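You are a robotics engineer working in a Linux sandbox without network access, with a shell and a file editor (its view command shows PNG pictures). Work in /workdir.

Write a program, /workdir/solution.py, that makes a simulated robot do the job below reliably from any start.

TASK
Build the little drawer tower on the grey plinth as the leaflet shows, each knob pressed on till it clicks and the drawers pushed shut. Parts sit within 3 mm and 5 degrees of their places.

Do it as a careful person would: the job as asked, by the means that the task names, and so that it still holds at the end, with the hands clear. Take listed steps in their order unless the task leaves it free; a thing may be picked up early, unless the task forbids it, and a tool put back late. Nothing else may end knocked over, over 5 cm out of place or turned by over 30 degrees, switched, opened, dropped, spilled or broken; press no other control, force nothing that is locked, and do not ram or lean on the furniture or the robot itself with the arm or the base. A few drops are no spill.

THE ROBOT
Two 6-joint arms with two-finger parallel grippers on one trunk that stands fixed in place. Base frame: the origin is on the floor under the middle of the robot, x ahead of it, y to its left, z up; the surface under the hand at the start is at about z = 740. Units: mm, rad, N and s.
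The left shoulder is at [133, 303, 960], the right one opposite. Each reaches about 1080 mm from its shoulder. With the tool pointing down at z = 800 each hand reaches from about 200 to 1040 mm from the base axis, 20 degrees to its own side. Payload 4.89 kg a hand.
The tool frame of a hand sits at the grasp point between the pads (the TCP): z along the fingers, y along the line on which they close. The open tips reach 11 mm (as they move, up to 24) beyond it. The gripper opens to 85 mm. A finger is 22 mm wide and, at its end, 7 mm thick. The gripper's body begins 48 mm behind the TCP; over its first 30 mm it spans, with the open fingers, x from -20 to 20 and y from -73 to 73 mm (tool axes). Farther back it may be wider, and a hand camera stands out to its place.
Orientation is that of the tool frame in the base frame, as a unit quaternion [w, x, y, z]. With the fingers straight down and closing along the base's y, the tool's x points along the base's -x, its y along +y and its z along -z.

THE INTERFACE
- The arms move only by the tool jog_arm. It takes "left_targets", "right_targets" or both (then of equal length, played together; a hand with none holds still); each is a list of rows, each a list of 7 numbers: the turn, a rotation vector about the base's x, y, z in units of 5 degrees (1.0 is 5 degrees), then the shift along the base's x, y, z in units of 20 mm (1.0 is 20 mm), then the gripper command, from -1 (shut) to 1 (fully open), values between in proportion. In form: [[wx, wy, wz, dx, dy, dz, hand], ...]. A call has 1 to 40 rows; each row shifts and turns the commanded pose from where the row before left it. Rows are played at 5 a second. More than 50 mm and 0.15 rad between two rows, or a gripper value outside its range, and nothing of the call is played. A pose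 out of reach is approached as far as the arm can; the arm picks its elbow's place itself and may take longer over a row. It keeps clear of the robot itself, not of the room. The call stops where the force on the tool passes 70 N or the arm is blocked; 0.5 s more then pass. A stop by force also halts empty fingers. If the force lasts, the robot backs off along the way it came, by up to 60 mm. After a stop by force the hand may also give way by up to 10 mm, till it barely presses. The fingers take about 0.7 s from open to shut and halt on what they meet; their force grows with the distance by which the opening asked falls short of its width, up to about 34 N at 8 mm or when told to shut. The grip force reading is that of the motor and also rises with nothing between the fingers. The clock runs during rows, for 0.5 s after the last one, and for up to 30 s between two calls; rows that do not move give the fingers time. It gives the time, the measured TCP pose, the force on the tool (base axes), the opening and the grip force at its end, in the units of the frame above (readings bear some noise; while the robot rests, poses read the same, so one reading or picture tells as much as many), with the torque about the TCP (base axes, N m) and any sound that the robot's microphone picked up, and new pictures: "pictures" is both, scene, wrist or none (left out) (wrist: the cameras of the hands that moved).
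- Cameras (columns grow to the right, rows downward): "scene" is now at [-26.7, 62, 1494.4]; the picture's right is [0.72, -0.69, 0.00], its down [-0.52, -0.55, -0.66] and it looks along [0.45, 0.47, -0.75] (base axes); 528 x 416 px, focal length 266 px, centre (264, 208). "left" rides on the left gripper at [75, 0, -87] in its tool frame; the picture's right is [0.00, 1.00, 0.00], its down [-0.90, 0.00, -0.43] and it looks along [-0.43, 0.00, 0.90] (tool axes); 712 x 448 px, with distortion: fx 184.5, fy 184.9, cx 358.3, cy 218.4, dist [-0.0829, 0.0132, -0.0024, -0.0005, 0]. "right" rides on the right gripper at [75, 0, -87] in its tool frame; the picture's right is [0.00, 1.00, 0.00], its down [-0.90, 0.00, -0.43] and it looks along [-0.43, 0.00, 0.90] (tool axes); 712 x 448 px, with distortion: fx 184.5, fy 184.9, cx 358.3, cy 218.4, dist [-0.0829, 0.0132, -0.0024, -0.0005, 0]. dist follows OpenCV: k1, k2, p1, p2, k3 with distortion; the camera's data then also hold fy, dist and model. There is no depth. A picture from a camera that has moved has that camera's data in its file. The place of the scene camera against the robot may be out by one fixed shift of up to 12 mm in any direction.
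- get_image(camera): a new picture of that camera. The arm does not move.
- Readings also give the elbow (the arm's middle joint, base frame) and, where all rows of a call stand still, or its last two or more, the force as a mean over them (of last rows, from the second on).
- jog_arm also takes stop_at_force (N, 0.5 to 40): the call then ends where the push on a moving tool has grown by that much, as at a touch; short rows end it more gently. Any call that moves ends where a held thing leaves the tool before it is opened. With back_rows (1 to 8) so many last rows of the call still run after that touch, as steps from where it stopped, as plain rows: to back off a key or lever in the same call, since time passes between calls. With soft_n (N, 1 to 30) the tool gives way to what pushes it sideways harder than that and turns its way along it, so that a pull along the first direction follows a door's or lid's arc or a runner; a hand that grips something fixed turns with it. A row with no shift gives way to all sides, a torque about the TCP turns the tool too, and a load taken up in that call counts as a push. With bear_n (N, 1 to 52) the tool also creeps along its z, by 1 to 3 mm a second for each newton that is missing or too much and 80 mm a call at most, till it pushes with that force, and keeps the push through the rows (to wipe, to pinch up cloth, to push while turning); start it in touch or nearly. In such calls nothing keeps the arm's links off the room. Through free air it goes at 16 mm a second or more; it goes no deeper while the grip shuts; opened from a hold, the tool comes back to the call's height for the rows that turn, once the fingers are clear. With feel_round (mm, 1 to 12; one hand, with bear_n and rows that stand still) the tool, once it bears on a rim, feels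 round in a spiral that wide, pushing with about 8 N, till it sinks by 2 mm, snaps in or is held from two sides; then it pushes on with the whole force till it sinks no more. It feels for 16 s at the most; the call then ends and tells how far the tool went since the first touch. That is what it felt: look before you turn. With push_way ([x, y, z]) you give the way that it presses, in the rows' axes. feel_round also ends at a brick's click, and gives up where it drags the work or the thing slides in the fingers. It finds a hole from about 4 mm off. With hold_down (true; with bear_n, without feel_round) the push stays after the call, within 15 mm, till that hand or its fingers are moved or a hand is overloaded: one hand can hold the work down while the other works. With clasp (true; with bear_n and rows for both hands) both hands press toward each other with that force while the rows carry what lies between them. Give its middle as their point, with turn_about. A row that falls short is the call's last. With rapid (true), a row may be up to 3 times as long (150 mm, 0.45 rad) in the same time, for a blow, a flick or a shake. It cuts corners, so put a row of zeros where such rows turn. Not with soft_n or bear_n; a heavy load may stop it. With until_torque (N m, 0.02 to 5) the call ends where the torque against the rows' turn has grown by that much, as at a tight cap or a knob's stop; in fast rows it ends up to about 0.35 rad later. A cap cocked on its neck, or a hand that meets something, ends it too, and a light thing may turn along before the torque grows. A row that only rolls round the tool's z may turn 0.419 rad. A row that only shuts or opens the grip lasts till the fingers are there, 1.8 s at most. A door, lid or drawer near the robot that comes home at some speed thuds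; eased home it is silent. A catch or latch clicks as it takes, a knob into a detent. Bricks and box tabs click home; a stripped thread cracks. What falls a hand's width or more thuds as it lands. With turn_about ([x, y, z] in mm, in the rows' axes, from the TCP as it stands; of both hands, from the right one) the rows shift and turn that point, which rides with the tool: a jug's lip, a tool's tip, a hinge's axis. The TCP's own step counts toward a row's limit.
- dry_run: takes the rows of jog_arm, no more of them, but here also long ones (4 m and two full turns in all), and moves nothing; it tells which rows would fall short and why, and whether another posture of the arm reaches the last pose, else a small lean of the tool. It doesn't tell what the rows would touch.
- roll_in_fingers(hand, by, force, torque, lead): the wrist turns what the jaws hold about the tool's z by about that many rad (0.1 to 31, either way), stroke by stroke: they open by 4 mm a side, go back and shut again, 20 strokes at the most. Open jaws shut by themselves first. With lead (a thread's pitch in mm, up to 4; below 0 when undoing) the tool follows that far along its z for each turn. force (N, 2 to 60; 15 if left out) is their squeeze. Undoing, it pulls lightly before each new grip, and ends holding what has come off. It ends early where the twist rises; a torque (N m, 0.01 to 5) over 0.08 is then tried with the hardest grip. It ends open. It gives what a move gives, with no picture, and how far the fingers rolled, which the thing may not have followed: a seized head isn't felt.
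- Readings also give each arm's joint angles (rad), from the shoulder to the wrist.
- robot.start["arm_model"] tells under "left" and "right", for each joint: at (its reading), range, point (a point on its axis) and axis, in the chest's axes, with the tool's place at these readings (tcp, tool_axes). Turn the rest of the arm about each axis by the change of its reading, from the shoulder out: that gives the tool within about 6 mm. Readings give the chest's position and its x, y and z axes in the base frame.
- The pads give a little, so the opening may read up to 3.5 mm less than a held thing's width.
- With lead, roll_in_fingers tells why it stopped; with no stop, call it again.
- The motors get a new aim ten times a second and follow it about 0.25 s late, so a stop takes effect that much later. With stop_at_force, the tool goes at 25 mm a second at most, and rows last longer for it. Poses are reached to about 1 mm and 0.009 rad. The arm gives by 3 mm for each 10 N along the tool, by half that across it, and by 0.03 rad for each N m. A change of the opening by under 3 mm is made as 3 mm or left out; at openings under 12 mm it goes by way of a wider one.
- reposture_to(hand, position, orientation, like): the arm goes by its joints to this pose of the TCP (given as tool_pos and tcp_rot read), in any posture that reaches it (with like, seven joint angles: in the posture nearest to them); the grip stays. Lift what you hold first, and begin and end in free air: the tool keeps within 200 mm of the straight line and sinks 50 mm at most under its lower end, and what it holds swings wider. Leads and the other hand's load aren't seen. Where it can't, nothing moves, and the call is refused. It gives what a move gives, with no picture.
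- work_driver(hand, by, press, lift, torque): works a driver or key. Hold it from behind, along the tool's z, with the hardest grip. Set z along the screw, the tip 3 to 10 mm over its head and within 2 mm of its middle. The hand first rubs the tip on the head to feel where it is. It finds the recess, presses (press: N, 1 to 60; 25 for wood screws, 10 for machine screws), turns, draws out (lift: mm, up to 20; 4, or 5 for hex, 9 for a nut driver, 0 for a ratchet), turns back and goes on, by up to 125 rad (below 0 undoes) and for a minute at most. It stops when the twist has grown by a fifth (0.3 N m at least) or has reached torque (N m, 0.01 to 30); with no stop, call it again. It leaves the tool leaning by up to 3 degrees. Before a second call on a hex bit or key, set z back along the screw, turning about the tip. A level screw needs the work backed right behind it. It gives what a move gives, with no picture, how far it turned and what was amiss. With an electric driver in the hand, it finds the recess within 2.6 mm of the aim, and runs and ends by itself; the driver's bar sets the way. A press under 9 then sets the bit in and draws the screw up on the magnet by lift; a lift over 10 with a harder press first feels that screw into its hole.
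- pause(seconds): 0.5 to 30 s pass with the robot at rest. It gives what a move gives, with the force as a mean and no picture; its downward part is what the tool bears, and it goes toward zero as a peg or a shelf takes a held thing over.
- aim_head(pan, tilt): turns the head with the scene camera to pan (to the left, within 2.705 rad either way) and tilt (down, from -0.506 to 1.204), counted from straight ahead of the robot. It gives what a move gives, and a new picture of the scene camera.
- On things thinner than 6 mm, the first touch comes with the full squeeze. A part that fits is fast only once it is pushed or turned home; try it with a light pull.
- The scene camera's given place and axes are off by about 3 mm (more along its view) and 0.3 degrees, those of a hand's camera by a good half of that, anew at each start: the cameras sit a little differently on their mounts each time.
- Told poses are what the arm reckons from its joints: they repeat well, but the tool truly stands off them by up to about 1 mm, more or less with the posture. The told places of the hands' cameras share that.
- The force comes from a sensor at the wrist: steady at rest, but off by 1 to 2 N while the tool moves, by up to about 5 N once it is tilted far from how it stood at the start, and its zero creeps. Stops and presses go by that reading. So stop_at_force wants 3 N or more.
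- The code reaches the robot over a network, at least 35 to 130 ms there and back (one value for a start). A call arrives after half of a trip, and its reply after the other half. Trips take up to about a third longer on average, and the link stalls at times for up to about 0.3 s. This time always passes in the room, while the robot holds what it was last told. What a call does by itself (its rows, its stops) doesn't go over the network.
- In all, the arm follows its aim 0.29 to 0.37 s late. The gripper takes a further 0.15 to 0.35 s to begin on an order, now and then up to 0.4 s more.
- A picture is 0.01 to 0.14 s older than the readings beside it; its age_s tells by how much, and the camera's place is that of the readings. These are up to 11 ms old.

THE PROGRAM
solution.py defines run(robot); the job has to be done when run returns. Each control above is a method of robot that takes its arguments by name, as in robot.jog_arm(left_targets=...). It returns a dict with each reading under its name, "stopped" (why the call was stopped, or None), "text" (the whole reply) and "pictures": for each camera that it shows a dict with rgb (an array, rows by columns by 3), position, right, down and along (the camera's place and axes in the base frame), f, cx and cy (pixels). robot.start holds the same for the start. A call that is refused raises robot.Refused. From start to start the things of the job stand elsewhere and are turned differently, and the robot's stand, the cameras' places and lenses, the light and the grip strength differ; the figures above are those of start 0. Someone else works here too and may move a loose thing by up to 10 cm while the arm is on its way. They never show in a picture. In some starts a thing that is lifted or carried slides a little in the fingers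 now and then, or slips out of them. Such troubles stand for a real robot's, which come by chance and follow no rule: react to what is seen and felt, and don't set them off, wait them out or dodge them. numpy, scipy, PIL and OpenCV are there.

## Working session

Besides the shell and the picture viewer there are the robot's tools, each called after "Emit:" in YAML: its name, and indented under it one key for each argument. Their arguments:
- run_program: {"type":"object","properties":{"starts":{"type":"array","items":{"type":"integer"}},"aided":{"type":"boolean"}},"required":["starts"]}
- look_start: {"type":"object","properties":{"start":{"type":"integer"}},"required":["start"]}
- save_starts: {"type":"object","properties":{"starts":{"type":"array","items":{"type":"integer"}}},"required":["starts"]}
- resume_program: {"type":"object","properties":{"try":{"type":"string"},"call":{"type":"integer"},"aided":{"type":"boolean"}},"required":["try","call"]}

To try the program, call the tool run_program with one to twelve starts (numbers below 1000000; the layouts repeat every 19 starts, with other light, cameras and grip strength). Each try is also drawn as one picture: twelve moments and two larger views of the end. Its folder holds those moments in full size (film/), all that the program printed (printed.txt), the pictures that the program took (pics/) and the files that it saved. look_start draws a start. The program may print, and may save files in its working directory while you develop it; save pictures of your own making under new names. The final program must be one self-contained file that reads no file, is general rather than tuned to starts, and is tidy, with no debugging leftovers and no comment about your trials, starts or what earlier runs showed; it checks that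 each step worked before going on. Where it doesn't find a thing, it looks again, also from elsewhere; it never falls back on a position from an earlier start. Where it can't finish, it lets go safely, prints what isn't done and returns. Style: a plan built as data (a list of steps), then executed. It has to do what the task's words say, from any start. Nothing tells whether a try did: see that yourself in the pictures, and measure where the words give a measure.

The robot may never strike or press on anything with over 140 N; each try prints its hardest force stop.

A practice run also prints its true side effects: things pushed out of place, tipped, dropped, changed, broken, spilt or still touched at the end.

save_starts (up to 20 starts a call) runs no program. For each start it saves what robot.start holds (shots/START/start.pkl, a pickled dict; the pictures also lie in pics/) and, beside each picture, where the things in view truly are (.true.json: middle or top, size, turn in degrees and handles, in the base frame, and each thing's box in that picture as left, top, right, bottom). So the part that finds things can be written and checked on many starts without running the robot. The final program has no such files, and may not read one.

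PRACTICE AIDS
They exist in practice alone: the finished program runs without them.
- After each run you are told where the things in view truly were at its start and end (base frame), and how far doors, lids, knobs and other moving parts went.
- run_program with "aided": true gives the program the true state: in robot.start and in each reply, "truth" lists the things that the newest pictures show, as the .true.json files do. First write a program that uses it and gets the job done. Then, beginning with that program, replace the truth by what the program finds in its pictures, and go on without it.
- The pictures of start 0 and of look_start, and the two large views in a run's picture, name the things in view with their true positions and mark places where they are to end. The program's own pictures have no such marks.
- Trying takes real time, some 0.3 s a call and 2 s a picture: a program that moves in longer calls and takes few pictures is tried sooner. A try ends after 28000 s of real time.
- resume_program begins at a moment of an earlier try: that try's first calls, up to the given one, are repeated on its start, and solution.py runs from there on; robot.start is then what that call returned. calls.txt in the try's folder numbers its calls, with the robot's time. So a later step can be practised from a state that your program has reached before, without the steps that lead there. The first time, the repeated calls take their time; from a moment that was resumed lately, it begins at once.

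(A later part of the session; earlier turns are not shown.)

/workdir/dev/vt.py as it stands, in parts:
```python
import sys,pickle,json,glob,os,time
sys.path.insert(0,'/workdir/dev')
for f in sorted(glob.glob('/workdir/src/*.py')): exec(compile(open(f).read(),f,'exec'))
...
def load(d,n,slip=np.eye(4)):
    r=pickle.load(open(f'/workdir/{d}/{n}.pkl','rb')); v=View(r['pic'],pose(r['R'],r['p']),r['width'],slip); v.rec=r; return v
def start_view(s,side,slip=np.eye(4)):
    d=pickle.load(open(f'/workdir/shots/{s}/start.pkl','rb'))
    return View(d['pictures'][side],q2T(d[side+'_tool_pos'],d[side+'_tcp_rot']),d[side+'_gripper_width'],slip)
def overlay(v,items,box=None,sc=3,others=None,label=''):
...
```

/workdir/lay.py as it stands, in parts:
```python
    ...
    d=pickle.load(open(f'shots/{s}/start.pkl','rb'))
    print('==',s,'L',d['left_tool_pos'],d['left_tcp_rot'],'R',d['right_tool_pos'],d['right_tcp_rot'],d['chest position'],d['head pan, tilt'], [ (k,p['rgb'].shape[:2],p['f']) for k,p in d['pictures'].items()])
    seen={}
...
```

```bash
cd /workdir; cat runs/017_start10/printed.txt | cut -c1-220; ls runs/017_start10 runs/017_start10/pics | head -80
```

```text
   settle (0.4 -0.2 0.0|0.0 0.0 -0.1)
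   settle (0.5 0.2 0.1|0.1 0.0 0.1)
   settle (0.4 -0.1 -0.1|0.0 -0.0 0.1)
   settle (0.3 0.2 -0.3|-0.0 -0.1 -0.0)
   found purple drawer 0.68 [618.  -3. 804.]
   found pink drawer 0.65 [667. -72. 804.]
   found teal drawer 0.6 [ 716. -142.  804.]
   found drawer tray 0.6 [633. -97. 743.]
   found frame tray 0.54 [961. 265. 744.]
   found plinth 0.74 [799.  64. 747.]
   found leaflet 0.7 [1046. -118.  871.]
   settle (0.1 0.2 0.1|-0.1 -0.1 0.1)
   settle (0.2 0.8 -0.1|-0.1 -0.0 -0.0)
   settle (-0.4 0.1 0.4|0.0 -0.1 0.0)
   found knob 1 0.69 [ 513. -212.  748.]
   found knob 2 0.63 [ 610. -144.  752.]
   found teal drawer 0.61 [ 714. -142.  805.]
   found purple drawer 0.58 [617.  -3. 805.]
   found pink drawer 0.58 [666. -72. 805.]
   found knob 3 0.51 [540. -76. 752.]
   settle (-0.8 -0.4 -0.1|-0.1 -0.1 -0.0)
   found plinth 0.73 [798.  63. 748.]
   settle (-0.3 -1.1 -0.3|-0.1 -0.0 0.0)
   settle (-0.2 -0.2 0.1|0.1 0.1 -0.0)
   settle (0.7 -0.4 -0.2|0.1 0.0 -0.1)
   found frame 1 0.73 [851. 266. 770.]
   found frame 2 0.71 [959. 158. 771.]
   found top 0.7 [1066.  266.  757.]
   found frame 3 0.69 [958. 373. 771.]
   purple drawer [true off [ 0.7 -0.2  1.8] yaw -0.5]
   pink drawer [true off [0.7 0.4 2.1] yaw -0.9]
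   teal drawer [true off [-0.8 -0.6  1.9] yaw -0.8]
   drawer tray [true off [ 0.3 -2.  -2.1] yaw 179.4]
   frame tray [true off [ 2.9 -0.4 -1.3] yaw -180.0]
   leaflet [true off [-16.8  10.3  -2. ] yaw -0.2]
   knob 1 [true off [-0.1  0.9  0.3] yaw -33.0]
   knob 2 [true off [ 0.1 -0.1  0.2] yaw -117.9]
   knob 3 [true off [ 0.9 -0.   0.3] yaw -36.0]
   frame 1 [true off [0.4 0.6 0.4] yaw 0.1]
   frame 2 [true off [1.1 1.3 0.6] yaw 0.1]
   top [true off [-0.   0.7 -0.3] yaw -179.9]
   frame 3 [true off [0.2 1.3 0.8] yaw 0.1]
site (0.0 0.0 0.0|0.0 -0.0 180.0) {'sites': np.int64(274), 'least': np.float64(3.671474421038373), 'parts': [('purple drawer', 0.6), ('pink drawer', 0.5), ('teal drawer', 0.5), ('frame 1', 0.0), ('frame 2', 0.0), ('frame
STEP stack frame 1 0
  take frame 1 left 0.04 grip (50.2 0.4 45.9|127.3 -127.3 0.0)
   sharpen frame 1 0.81 104 True change (0.9 -0.3 0.3|0.2 0.0 0.0) [true off [-0.6  0.2  0.7] yaw 0.1]
   width 2.9 at (-0.4 0.3 1.4|0.2 -0.2 0.3)
   settle (0.5 -0.2 0.2|0.1 0.0 0.0)
   in hand frame 1 [np.float64(0.62), np.float64(0.62)] 84 change (-0.3 -0.7 1.2|-0.2 0.4 -0.0) w 2.9
   settle (0.5 0.2 -0.0|-0.0 0.1 -0.0)
   in hand frame 1 [np.float64(0.65), np.float64(0.65)] 84 change (-0.1 0.3 -0.2|0.1 -0.1 0.0) w 2.9
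   tower 0.75 47 change (2.1 0.7 -0.0|-0.0 -0.1 0.6) [0.14 0.14 0.29] [true off [ 0.4  0.7 -0.5] yaw -179.4]
   in hand frame 1 [np.float64(0.66), np.float64(0.67)] 84 change (0.1 -0.1 0.1|-0.2 -0.1 0.1) w 2.9
   hover (-1.0 0.6 11.2|-0.1 0.1 -0.2)
      #45 stopped in row 9 (left hand): the force on the tool changed by as much as was asked; the c | 
   seated (-0.4 0.3 -0.1|-0.2 0.2 -0.0) [-0.7 -0.1  0.3]
   settle (0.3 -0.4 -0.0|0.0 -0.0 -0.0)
   tower 0.74 115 change (0.4 -0.5 1.0|-0.2 0.0 0.1) [0.1  0.08 0.19] [true off [-0.2  0.6  0.5] yaw -0.3]
   check frame 1 0.77 97 (-0.2 0.4 -0.4|-0.3 0.2 -0.0)
STEP stack frame 2 1
  take frame 2 left 0.14 grip (50.2 -5.9 47.9|-119.3 119.3 15.7)
   settle (0.6 0.2 0.1|0.0 0.0 -0.0)
   sharpen frame 2 0.78 108 True change (1.1 -0.7 0.3|-0.0 -0.1 -0.1) [true off [-0.2  1.   0.9] yaw 0.1]
   width 2.9 at (-0.2 0.0 0.0|0.0 -0.3 0.2)
   settle (0.3 -0.3 -0.3|0.0 0.1 0.1)
   in hand frame 2 [np.float64(0.61), np.float64(0.62)] 91 change (-0.1 -0.5 -0.5|0.1 0.2 -0.1) w 2.9
   settle (0.4 -0.1 -0.1|-0.0 0.1 0.0)
   in hand frame 2 [np.float64(0.62), np.float64(0.62)] 91 change (-0.1 0.3 -0.1|-0.4 0.1 0.1) w 2.9
   tower 0.7 110 change (-1.1 0.6 -0.8|-0.2 0.0 -0.3) [0.07 0.08 0.15] [true off [ 0.9  1.2 -0.3] yaw -0.6]
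   in hand frame 2 [np.float64(0.62), np.float64(0.61)] 91 change (-0.0 0.1 0.1|0.1 -0.1 -0.0) w 2.9
   hover (0.1 0.4 12.0|0.1 -0.2 -0.2)
      #61 stopped in row 9 (left hand): the force on the tool changed by as much as was asked; the c | 
   seated (0.1 0.4 -0.3|0.0 0.0 -0.1) [-0.5 -1.1  0.9]
   settle (0.5 -0.1 -0.1|0.0 0.0 -0.0)
   tower 0.7 146 change (0.6 -0.4 0.3|0.1 -0.1 -0.0) [0.12 0.07 0.17] [true off [0.2 0.9 0.1] yaw -0.6]
   check frame 2 0.72 107 (-0.1 -0.2 -0.0|-0.1 0.0 0.0)
STEP stack frame 3 2
  take frame 3 left 0.05 grip (50.2 -5.9 47.9|-119.3 119.3 15.7)
   settle (0.7 -0.2 0.0|0.0 0.1 0.0)
   sharpen frame 3 0.73 102 True change (0.4 0.1 -0.2|0.4 0.0 0.1) [true off [-0.1  1.   0.6] yaw 0.2]
   width 2.9 at (0.6 -0.0 -0.3|0.2 -0.2 -0.2)
   settle (0.8 -0.3 -0.1|0.1 0.0 0.1)
   in hand frame 3 [np.float64(0.62), np.float64(0.63)] 91 change (-0.4 0.9 -0.2|-0.1 0.2 0.1) w 2.9
   settle (0.6 0.0 -0.1|0.0 0.0 0.0)
   in hand frame 3 [np.float64(0.61), np.float64(0.62)] 91 change (0.1 0.1 -0.1|-0.1 0.0 -0.0) w 2.9
   tower 0.68 123 change (-0.6 0.6 -0.5|-0.1 -0.1 -0.3) [0.07 0.08 0.13] [true off [ 1.1  1.1 -0.5] yaw -0.9]
   settle (0.4 -0.1 0.1|0.0 0.0 -0.0)
   in hand frame 3 [np.float64(0.63), np.float64(0.62)] 90 change (0.1 0.2 0.1|0.0 -0.1 -0.1) w 2.9
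   hover (-0.2 -1.4 11.3|0.4 -0.3 0.2)
      #77 stopped in row 9 (left hand): the force on the tool changed by as much as was asked; the c | 
   seated (0.1 -0.3 -0.1|0.2 -0.0 0.1) [ 0.3 -1.4  0.6]
   settle (0.5 0.0 0.1|-0.0 -0.0 -0.0)
   tower 0.66 171 change (0.7 -1.6 0.6|0.1 -0.2 0.1) [0.11 0.08 0.17] [true off [-0.6  1.5  0.1] yaw 0.3]
   check frame 3 0.7 102 (-0.5 -0.0 -0.0|0.2 -0.0 -0.0)
STEP stack top 3
  take top left 0.3 grip (-62.5 12.1 41.5|110.4 110.4 -29.6)
   settle (0.6 -0.4 -0.3|-0.0 0.1 0.0)
   sharpen top 0.71 95 True change (-0.7 -0.0 0.3|-0.1 -0.1 -0.2) [true off [-0.5  0.2  0.1] yaw 179.9]
   width 2.9 at (0.5 0.9 0.0|0.0 0.1 -0.1)
   settle (0.7 0.0 -0.5|0.0 0.0 -0.0)
   in hand top [np.float64(0.6), np.float64(0.61)] 83 change (0.4 -1.5 0.1|-0.3 -0.2 0.2) w 2.9
   settle (0.5 -0.1 0.2|0.0 0.0 -0.1)
   in hand top [np.float64(0.6), np.float64(0.6)] 83 change (0.1 -0.3 -0.6|0.1 0.1 0.2) w 2.9
   tower 0.59 166 change (-0.8 1.5 -0.8|0.2 -0.1 -0.0) [0.06 0.08 0.11] [true off [ 1.   1.2 -0.6] yaw 0.2]
   settle (0.4 -0.0 0.2|0.0 0.0 0.1)
   in hand top [np.float64(0.62), np.float64(0.62)] 83 change (0.1 -0.0 -0.3|0.2 -0.1 0.1) w 2.9
   hover (0.7 0.5 11.9|0.0 0.1 0.2)
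      #93 stopped in row 9 (left hand): the force on the tool changed by as much as was asked; the c | 
   seated (0.3 -0.4 -1.3|0.0 0.1 -0.0) [ 0.3 -1.8  0.9]
   settle (0.4 -0.3 -0.6|0.1 0.0 0.0)
   tower 0.61 202 change (1.0 -1.0 0.7|0.1 -0.2 -0.1) [0.15 0.08 0.15] [true off [-0.4  1.   0.1] yaw 0.1]
   check top 0.64 96 (-0.8 -0.2 -0.3|-0.0 0.0 -0.0)
STEP slide in teal drawer 1
  take teal drawer right 0.88 grip (46.9 30.1 41.7|-105.4 105.4 36.3)
   settle (-0.9 -0.5 -0.3|0.0 -0.0 0.1)
   sharpen teal drawer 0.67 70 True change (-0.5 1.2 0.5|0.1 0.1 0.3) [true off [ 0.1 -0.7  0.7] yaw -0.8]
   width 2.9 at (-0.2 -0.3 0.7|0.1 -0.3 -0.2)
   settle (-0.9 -0.0 -0.1|0.0 0.0 0.0)
   in hand teal drawer [np.float64(0.71), np.float64(0.72)] 53 change (-0.5 -0.8 0.2|-0.6 0.1 0.0) w 2.9
   settle (-0.3 -0.5 -0.2|-0.1 -0.1 0.1)
   in hand teal drawer [np.float64(0.63), np.float64(0.7)] 51 change (0.9 0.1 0.1|-0.3 -0.4 0.1) w 2.9
   tower 0.69 42 change (0.4 1.9 0.1|0.0 -0.2 0.4) [0.65 0.66 0.57] [true off [ 1.  -0.4  0.1] yaw 0.5]
   in hand teal drawer [np.float64(0.67), np.float64(0.68)] 51 change (-0.4 -0.1 -0.1|-0.1 0.1 -0.1) w 2.9
   tower 0.58 18 change (-0.6 -0.8 0.3|-0.1 0.0 -0.2) [0.6  0.34 0.31] [true off [0.7 0.5 0.5] yaw 0.3]
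   ready (-0.3 -119.6 0.0|-0.0 -0.2 -0.2)
   in 1.8 (0.6 -58.4 0.4|-0.0 -0.2 -0.2) [ 1.7  0.2 -1.9]
   settle (-0.4 -0.6 -0.0|-0.0 -0.0 0.1)
   tower 0.53 159 change (0.2 0.9 -0.8|0.1 0.1 0.7) [0.19 0.12 0.12] [true off [ 1.4 -0.2 -0.3] yaw 1.0]
   check teal drawer 0.71 53 (-0.2 -1.1 -3.0|2.5 0.5 -0.5)
STEP push shut teal drawer 1
   pushed 2.6 [ 0.1  1.8 -0.1]
   settle (-0.4 -0.3 -0.7|-0.1 -0.1 0.0)
   tower 0.74 75 change (1.0 -0.1 1.0|0.1 0.0 -0.6) [0.33 0.24 0.18] [true off [ 0.7 -1.   0.7] yaw -0.5]
   check teal drawer 0.85 14 (0.1 -3.7 0.3|-0.1 -0.0 0.0)
STEP slide in pink drawer 0
  take pink drawer right 0.84 grip (-46.9 30.1 41.7|-105.4 105.4 36.3)
   settle (-0.6 -0.5 -0.1|-0.1 -0.0 0.1)
   sharpen pink drawer 0.56 70 True change (1.3 1.7 -0.6|0.6 -0.2 -0.1) [true off [-0.4 -0.4  0.6] yaw -0.6]
   width 2.9 at (0.0 -1.7 1.3|0.1 0.1 -0.1)
   settle (-0.5 -0.5 -0.2|0.0 -0.0 0.0)
   in hand pink drawer [np.float64(0.7), np.float64(0.7)] 51 change (-0.1 -1.6 0.9|-0.3 -0.1 -0.2) w 2.9
   settle (-0.2 -0.2 -0.3|-0.1 -0.1 0.1)
   in hand pink drawer [np.float64(0.53), np.float64(0.53)] 51 change (-0.1 0.0 0.3|-0.2 0.3 -0.3) w 2.9
   tower 0.81 24 change (-0.0 -0.9 -0.1|-0.0 0.0 -0.5) [1.21 0.61 0.57] [true off [-0.  -0.4  0.6] yaw -1.1]
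   settle (-0.2 -0.4 -0.2|-0.0 -0.0 0.1)
   in hand pink drawer [np.float64(0.54), np.float64(0.54)] 55 change (0.7 0.5 -0.5|0.7 0.6 0.8) w 2.9
   tower 0.62 11 change (0.2 -0.0 -0.0|0.0 0.0 0.1) [0.53 0.89 0.38] [true off [-0.2 -0.6  0.6] yaw -1.0]
   ready (1.5 -120.7 0.4|-0.0 0.2 0.3)
      #133 stopped in row 4 (right hand): the force on the tool changed by as much as was asked; the  | 
   in 58.1 (1.5 -114.8 0.2|-0.0 0.2 0.3) [ 2.3 -0.2 -2.2]
calls 133 cpu 69
Traceback (most recent call last):
  File "solution.py", line 1644, in run
    try: _run(r)
         ~~~~^^^
  File "solution.py", line 1607, in run
    getattr(builder, step.action.replace(' ', '_'))(step)
    ~~~~~~~~~~~~~~~~~~~~~~~~~~~~~~~~~~~~~~~~~~~~~~~^^^^^^
  File "solution.py", line 1544, in slide_in
    raise Setback(f'the {step.part} stuck')
<run_path>.Setback: the pink drawer stuck
runs/017_start10:
calls.txt
film
film.png
pics
printed.txt
replies.pkl
solution.py

runs/017_start10/pics:
000_left.json
000_left.png
000_right.json
000_right.png
000_scene.json
000_scene.png
006_left.json
006_left.png
009_left.json
009_left.png
011_left.json
011_left.png
015_right.json
015_right.png
018_right.json
018_right.png
022_right.json
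022_right.png
025_right.json
025_right.png
028_right.json
028_right.png
031_right.json
031_right.png
038_left.json
038_left.png
040_left.json
040_left.png
043_left.json
043_left.png
047_left.json
047_left.png
053_left.json
053_left.png
055_left.json
055_left.png
058_left.json
058_left.png
064_left.json
064_left.png
066_left.json
066_left.png
072_left.json
072_left.png
074_left.json
074_left.png
076_left.json
076_left.png
082_left.json
082_left.png
084_left.json
084_left.png
090_left.json
090_left.png
092_left.json
092_left.png
095_left.json
095_left.png
100_left.json
100_left.png
103_left.json
103_left.png
108_left.json
108_left.png
111_left.json
111_left.png
113_left.json
113_left.png
118_left.json
118_left.png
```

View /workdir/runs/017_start10/film.png

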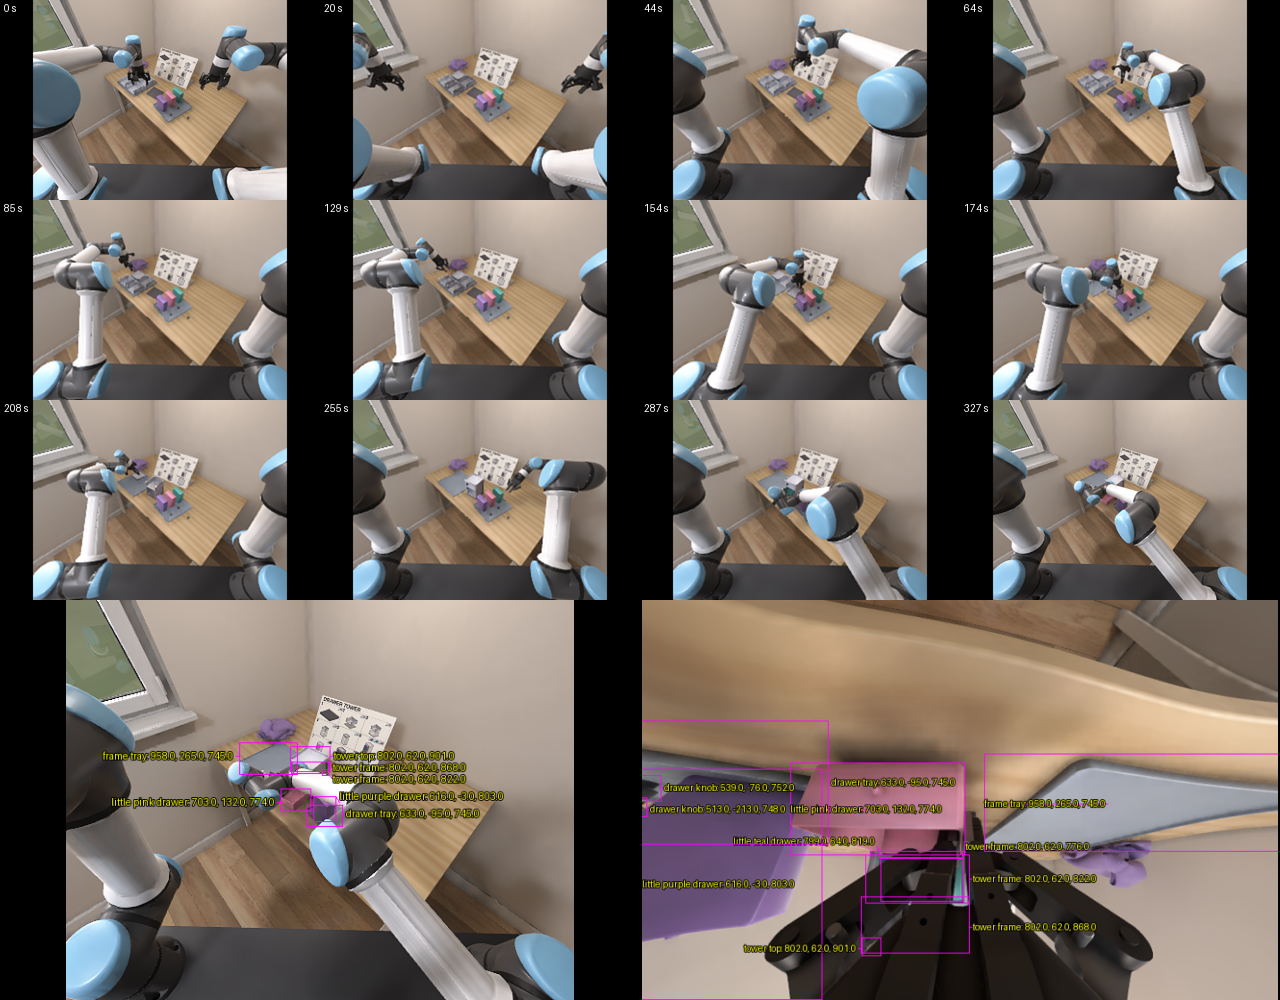

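```bash
cd /workdir; cat dev/vt.py; cat > dev/rp.py <<'EOF'
import pickle,sys,glob
def replies(run):
    f=open(glob.glob(f'/workdir/runs/{run}*/replies.pkl')[0],'rb'); out=[]
    while True:
        try: out.append(pickle.load(f))
        except EOFError: return out
EOF
python - <<'EOF'
import sys; sys.path.insert(0,'/workdir/dev')
from rp import *
R=replies('017')
for i in (128,129,130,131,132,133):
    n,kw,r=R[i]
    print(i,n,list(r.get('pictures',{})), r.get('right_tool_pos'))
    for t in r.get('truth') or []:
        if 'pink' in t['name'] or 'plinth' in t['name'] or 'teal' in t['name']: print('   ',t)
print(R[133][2]['text'])
print(R[133][2].keys())
EOF
tail -12 runs/017_start10/calls.txt | cut -c1-200; ls runs/017_start10/pics | tail -8
```

```text
import sys,pickle,json,glob,os,time
sys.path.insert(0,'/workdir/dev')
for f in sorted(glob.glob('/workdir/src/*.py')): exec(compile(open(f).read(),f,'exec'))
def log(*a): pass
def show(T): return '(' + ' '.join(f'{v:.1f}' for v in T[:3, 3]) + '|' + ' '.join(f'{v:.1f}' for v in np.degrees(Rotation.from_matrix(T[:3, :3]).as_rotvec())) + ')'
def true_error(*a): return ''
def truth_pose(t):
    n=t['name']; c=np.array(t['centre'],float); R=turn(Z,t.get('yaw',0))
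    if 'plinth' in n: return 'plinth',PLINTH,shift([*c[:2],t['foot_top_z'][0]])@R
    if n=='tower frame': return 'frame',FRAME,shift([*c[:2],t['foot_top_z'][0]])@R
    if n=='tower top': return 'top',TOP,shift([*c[:2],t['foot_top_z'][0]])@R
    if 'little' in n: return n.split()[1],DRAWER,shift([*c[:2],t['foot_top_z'][0]])@R@turn(X,-90)@shift([0,-112,-20.5])
    if 'knob' in n: return 'knob',KNOB,shift([*c[:2],t['foot_top_z'][0]])@R
    return None
def q2T(p,q): return pose(Rotation.from_quat([q[1],q[2],q[3],q[0]]).as_matrix(),p)
def load(d,n,slip=np.eye(4)):
    r=pickle.load(open(f'/workdir/{d}/{n}.pkl','rb')); v=View(r['pic'],pose(r['R'],r['p']),r['width'],slip); v.rec=r; return v
def start_view(s,side,slip=np.eye(4)):
    d=pickle.load(open(f'/workdir/shots/{s}/start.pkl','rb'))
    return View(d['pictures'][side],q2T(d[side+'_tool_pos'],d[side+'_tcp_rot']),d[side+'_gripper_width'],slip)
def overlay(v,items,box=None,sc=3,others=None,label=''):
    if box is None:
        px=np.vstack([v.project(carry(T,s.corners)) for s,T in items]); c=np.clip((px.min(0)+px.max(0))/2,[110,80],[600,368]).astype(int); box=(c[0]-110,c[1]-80,c[0]+110,c[1]+80)
    im=cv2.resize(v.rgb[box[1]:box[3],box[0]:box[2],::-1].clip(0,255).astype(np.uint8),None,fx=sc,fy=sc,interpolation=cv2.INTER_CUBIC)
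    for k,(s,T) in enumerate(items):
        p,a,sh,_=v.edges(s,T,[o for j,o in enumerate(items) if j!=k] if others is None else others)
        for u in (v.project(p[sh])-box[:2]+0.5)*sc-0.5: cv2.circle(im,(int(u[0]*16),int(u[1]*16)),12,[(0,0,255),(0,255,0),(255,0,0),(0,255,255)][k%4],-1,cv2.LINE_AA,4)
    cv2.putText(im,str(label),(5,22),0,.7,(0,0,255),2)
    return im
def tile(ims,cols,out='/workdir/pics/a.png'):
    ims=list(ims)
    while len(ims)%cols: ims.append(ims[0]*0)
    cv2.imwrite(out,np.vstack([np.hstack(ims[i:i+cols]) for i in range(0,len(ims),cols)]))
np.set_printoptions(precision=2,suppress=True,linewidth=170)
def tune(score,d,steps,passes=3):
    d=dict(d); best=score(d)
    for p in range(passes):
        for k in steps:
            h=steps[k]/(1+p*0.5)
            for _ in range(4):
                a,b=score({**d,k:d[k]-h}),score({**d,k:d[k]+h})
                if max(a,b)<=best:
                    x=d[k]+0.5*h*(a-b)/min(a-2*best+b,-1e-9); s=score({**d,k:x})
                    if s>best: d[k],best=x,s
                    break
                d[k],best=(d[k]-h,a) if a>b else (d[k]+h,b)
        print({k:round(float(v),2) for k,v in d.items()},round(best,4),flush=True)
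    return d
_slips={}
def slips(s):
    if s not in _slips:
        out={}
        for side in('left','right'):
            v=start_view(s,side); f=fit(v.pads,v.tool,[v],2.5,0.1,axes=v.tool[:3,:3]); out[side]=inverse(f.pose)@v.tool
        _slips[s]=out
    return _slips[s]
def dview(s,n):
    p=f'/workdir/data/{s}/{n}.pkl'
    if not os.path.exists(p): return None
    side=pickle.load(open(p,'rb'))['side']; return load(f'data/{s}',n,slips(s)[side])
def dthings(s): return [x for x in map(truth_pose,pickle.load(open(f'/workdir/data/{s}/things.pkl','rb'))) if x]
def resting(shape,R):
    c=carry(R,shape.corners); return shift([-c[:,0].mean(),-c[:,1].mean(),-c[:,2].min()])@R
def all_truth(s): return pickle.load(open(f'/workdir/data/{s}/things.pkl','rb'))
def truth_things(ts):
    out={};n={'frame':0,'knob':0}
    for t in ts:
        x=truth_pose(t); name=t['name']
        if x:
            k=x[0]
            if k in n: n[k]+=1; k=f'{k} {n[k]}'
            if x[1] is DRAWER: k+=' drawer'
            out[k]=x[2]
        elif name in('frame tray','drawer tray','leaflet'): out[name]=shift([*t['centre'][:2],740])@turn(Z,t['yaw'])
    return out
def err(name,T,truth):
    s=kind_of(name); best=None
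    for n,P in truth.items():
        if kind_of(n) is s:
            for a in np.arange(0,360,s.period or 2):
                d=np.linalg.norm(centre_of(s.shape,T)-centre_of(s.shape,P)); an=apart(T,P@turn(Z,a))[1]
                if best is None or d+an*.01<best[0]+best[1]*.01: best=(d,an)
    return best or (999,999)
def true_world(s):
    w=World(); w.loose=truth_things(all_truth(s)); w.fence(); w.tower=w.loose.pop('plinth'); w.built['plinth']=np.eye(4); return w
128 jog_arm [] [681.9, 172.6, 838.7]
    {'name': 'grey plinth', 'centre': [799.0, 64.0, 748.0], 'size': [128.0, 122.0, 17.0], 'yaw': -125.0, 'tilt': 0, 'foot_top_z': [740.0, 757.0]}
    {'name': 'little pink drawer', 'centre': [672.0, 122.0, 818.0], 'size': [96.0, 41.0, 119.0], 'yaw': -125.0, 'tilt': 90, 'foot_top_z': [798.0, 839.0]}
    {'name': 'little teal drawer', 'centre': [797.0, 66.0, 819.0], 'size': [96.0, 41.0, 119.0], 'yaw': -125.0, 'tilt': 90, 'foot_top_z': [799.0, 840.0]}
129 get_image ['right'] None
    {'name': 'grey plinth', 'centre': [799.0, 64.0, 748.0], 'size': [128.0, 122.0, 17.0], 'yaw': -125.0, 'tilt': 0, 'foot_top_z': [740.0, 757.0]}
    {'name': 'little pink drawer', 'centre': [672.0, 122.0, 819.0], 'size': [96.0, 41.0, 119.0], 'yaw': -125.0, 'tilt': 90, 'foot_top_z': [798.0, 839.0]}
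    {'name': 'little teal drawer', 'centre': [797.0, 66.0, 819.0], 'size': [96.0, 41.0, 119.0], 'yaw': -125.0, 'tilt': 90, 'foot_top_z': [799.0, 840.0]}
130 jog_arm [] [704.7, 188.9, 794.3]
    {'name': 'grey plinth', 'centre': [799.0, 64.0, 748.0], 'size': [128.0, 122.0, 17.0], 'yaw': -125.0, 'tilt': 0, 'foot_top_z': [740.0, 757.0]}
    {'name': 'little pink drawer', 'centre': [695.0, 139.0, 774.0], 'size': [96.0, 41.0, 119.0], 'yaw': -125.0, 'tilt': 90, 'foot_top_z': [753.0, 795.0]}
    {'name': 'little teal drawer', 'centre': [797.0, 66.0, 819.0], 'size': [96.0, 41.0, 119.0], 'yaw': -125.0, 'tilt': 90, 'foot_top_z': [799.0, 840.0]}
131 get_image ['right'] None
    {'name': 'grey plinth', 'centre': [799.0, 64.0, 748.0], 'size': [128.0, 122.0, 17.0], 'yaw': -125.0, 'tilt': 0, 'foot_top_z': [740.0, 757.0]}
    {'name': 'little pink drawer', 'centre': [695.0, 139.0, 774.0], 'size': [96.0, 41.0, 119.0], 'yaw': -125.0, 'tilt': 90, 'foot_top_z': [753.0, 795.0]}
    {'name': 'little teal drawer', 'centre': [797.0, 66.0, 819.0], 'size': [96.0, 41.0, 119.0], 'yaw': -125.0, 'tilt': 90, 'foot_top_z': [799.0, 840.0]}
132 jog_arm [] [708.7, 186.1, 794.0]
    {'name': 'grey plinth', 'centre': [799.0, 64.0, 748.0], 'size': [128.0, 122.0, 17.0], 'yaw': -125.0, 'tilt': 0, 'foot_top_z': [740.0, 757.0]}
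    {'name': 'little pink drawer', 'centre': [699.0, 136.0, 774.0], 'size': [96.0, 41.0, 119.0], 'yaw': -126.0, 'tilt': 89, 'foot_top_z': [753.0, 796.0]}
    {'name': 'little teal drawer', 'centre': [797.0, 66.0, 819.0], 'size': [96.0, 41.0, 119.0], 'yaw': -125.0, 'tilt': 90, 'foot_top_z': [799.0, 840.0]}
133 jog_arm [] [713.5, 182.7, 793.8]
    {'name': 'grey plinth', 'centre': [802.0, 62.0, 748.0], 'size': [128.0, 122.0, 17.0], 'yaw': -126.0, 'tilt': 0, 'foot_top_z': [740.0, 757.0]}
    {'name': 'little pink drawer', 'centre': [703.0, 132.0, 774.0], 'size': [96.0, 41.0, 119.0], 'yaw': -126.0, 'tilt': 89, 'foot_top_z': [752.0, 795.0]}
    {'name': 'little teal drawer', 'centre': [799.0, 64.0, 819.0], 'size': [96.0, 41.0, 119.0], 'yaw': -126.0, 'tilt': 90, 'foot_top_z': [799.0, 840.0]}
clock: 327.1
left_tool_pos: [196.9, 796.9, 1139.4]
left_tcp_rot: [0.002, -0.574, 0.819, 0.001]
left_contact_force: [-0.3, -0.4, 0.2]
left_ft_torque: [0.02, -0.06, -0.02]
left_gripper_width: 24.0
left_grasp_force: 0.0
left_joint angles: [-1.566, -0.274, 0.0, 1.815, 1.545, 1.569, -0.34]
left_elbow: [66.0, 304.8, 1368.9]
right_tool_pos: [713.5, 182.7, 793.8]
right_tcp_rot: [0.307, 0.291, 0.9, -0.104]
right_contact_force: [2.3, -0.2, -2.2]
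right_ft_torque: [-0.03, 0.14, -0.08]
right_gripper_width: 2.9
right_grasp_force: 39.3
right_joint angles: [0.759, 1.21, 0.0, 0.721, 2.063, 2.22, 1.34]
right_elbow: [344.1, -141.0, 1109.9]
right joints allow a turn about the tool's z of: [1.571, -4.363]
chest position: [0.1, -0.1, 960.1]
chest axes: [[1.0, 0.0, -0.0001], [0.0, 1.0, 0.0], [0.0001, 0.0, 1.0]]
head pan, tilt: [0.016, 0.817]
stopped in row 4 (right hand): the force on the tool changed by as much as was asked; the commanded pose now lies on the row's line, as far along as the tool got
dict_keys(['stopped', 'text', 'clock', 'left_tool_pos', 'left_tcp_rot', 'left_contact_force', 'left_ft_torque', 'left_gripper_width', 'left_grasp_force', 'left_joint angles', 'left_elbow', 'right_tool_pos', 'right_tcp_rot', 'right_contact_force', 'right_ft_torque', 'right_gripper_width', 'right_grasp_force', 'right_joint angles', 'right_elbow', "right joints allow a turn about the tool's z of", 'chest position', 'chest axes', 'head pan, tilt', 'stopped in row 4 (right hand)', 'truth', 'pictures'])
122 301.9 s get_image
123 303.8 s jog_arm
124 306.2 s jog_arm
125 308.6 s jog_arm
126 310.2 s jog_arm
127 310.3 s get_image
128 322.0 s jog_arm
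129 322.1 s get_image
130 324.3 s jog_arm
131 324.4 s get_image
132 325.7 s jog_arm
133 327.1 s jog_arm
148_right.json
148_right.png
154_right.json
154_right.png
157_right.json
157_right.png
159_right.json
159_right.png
```

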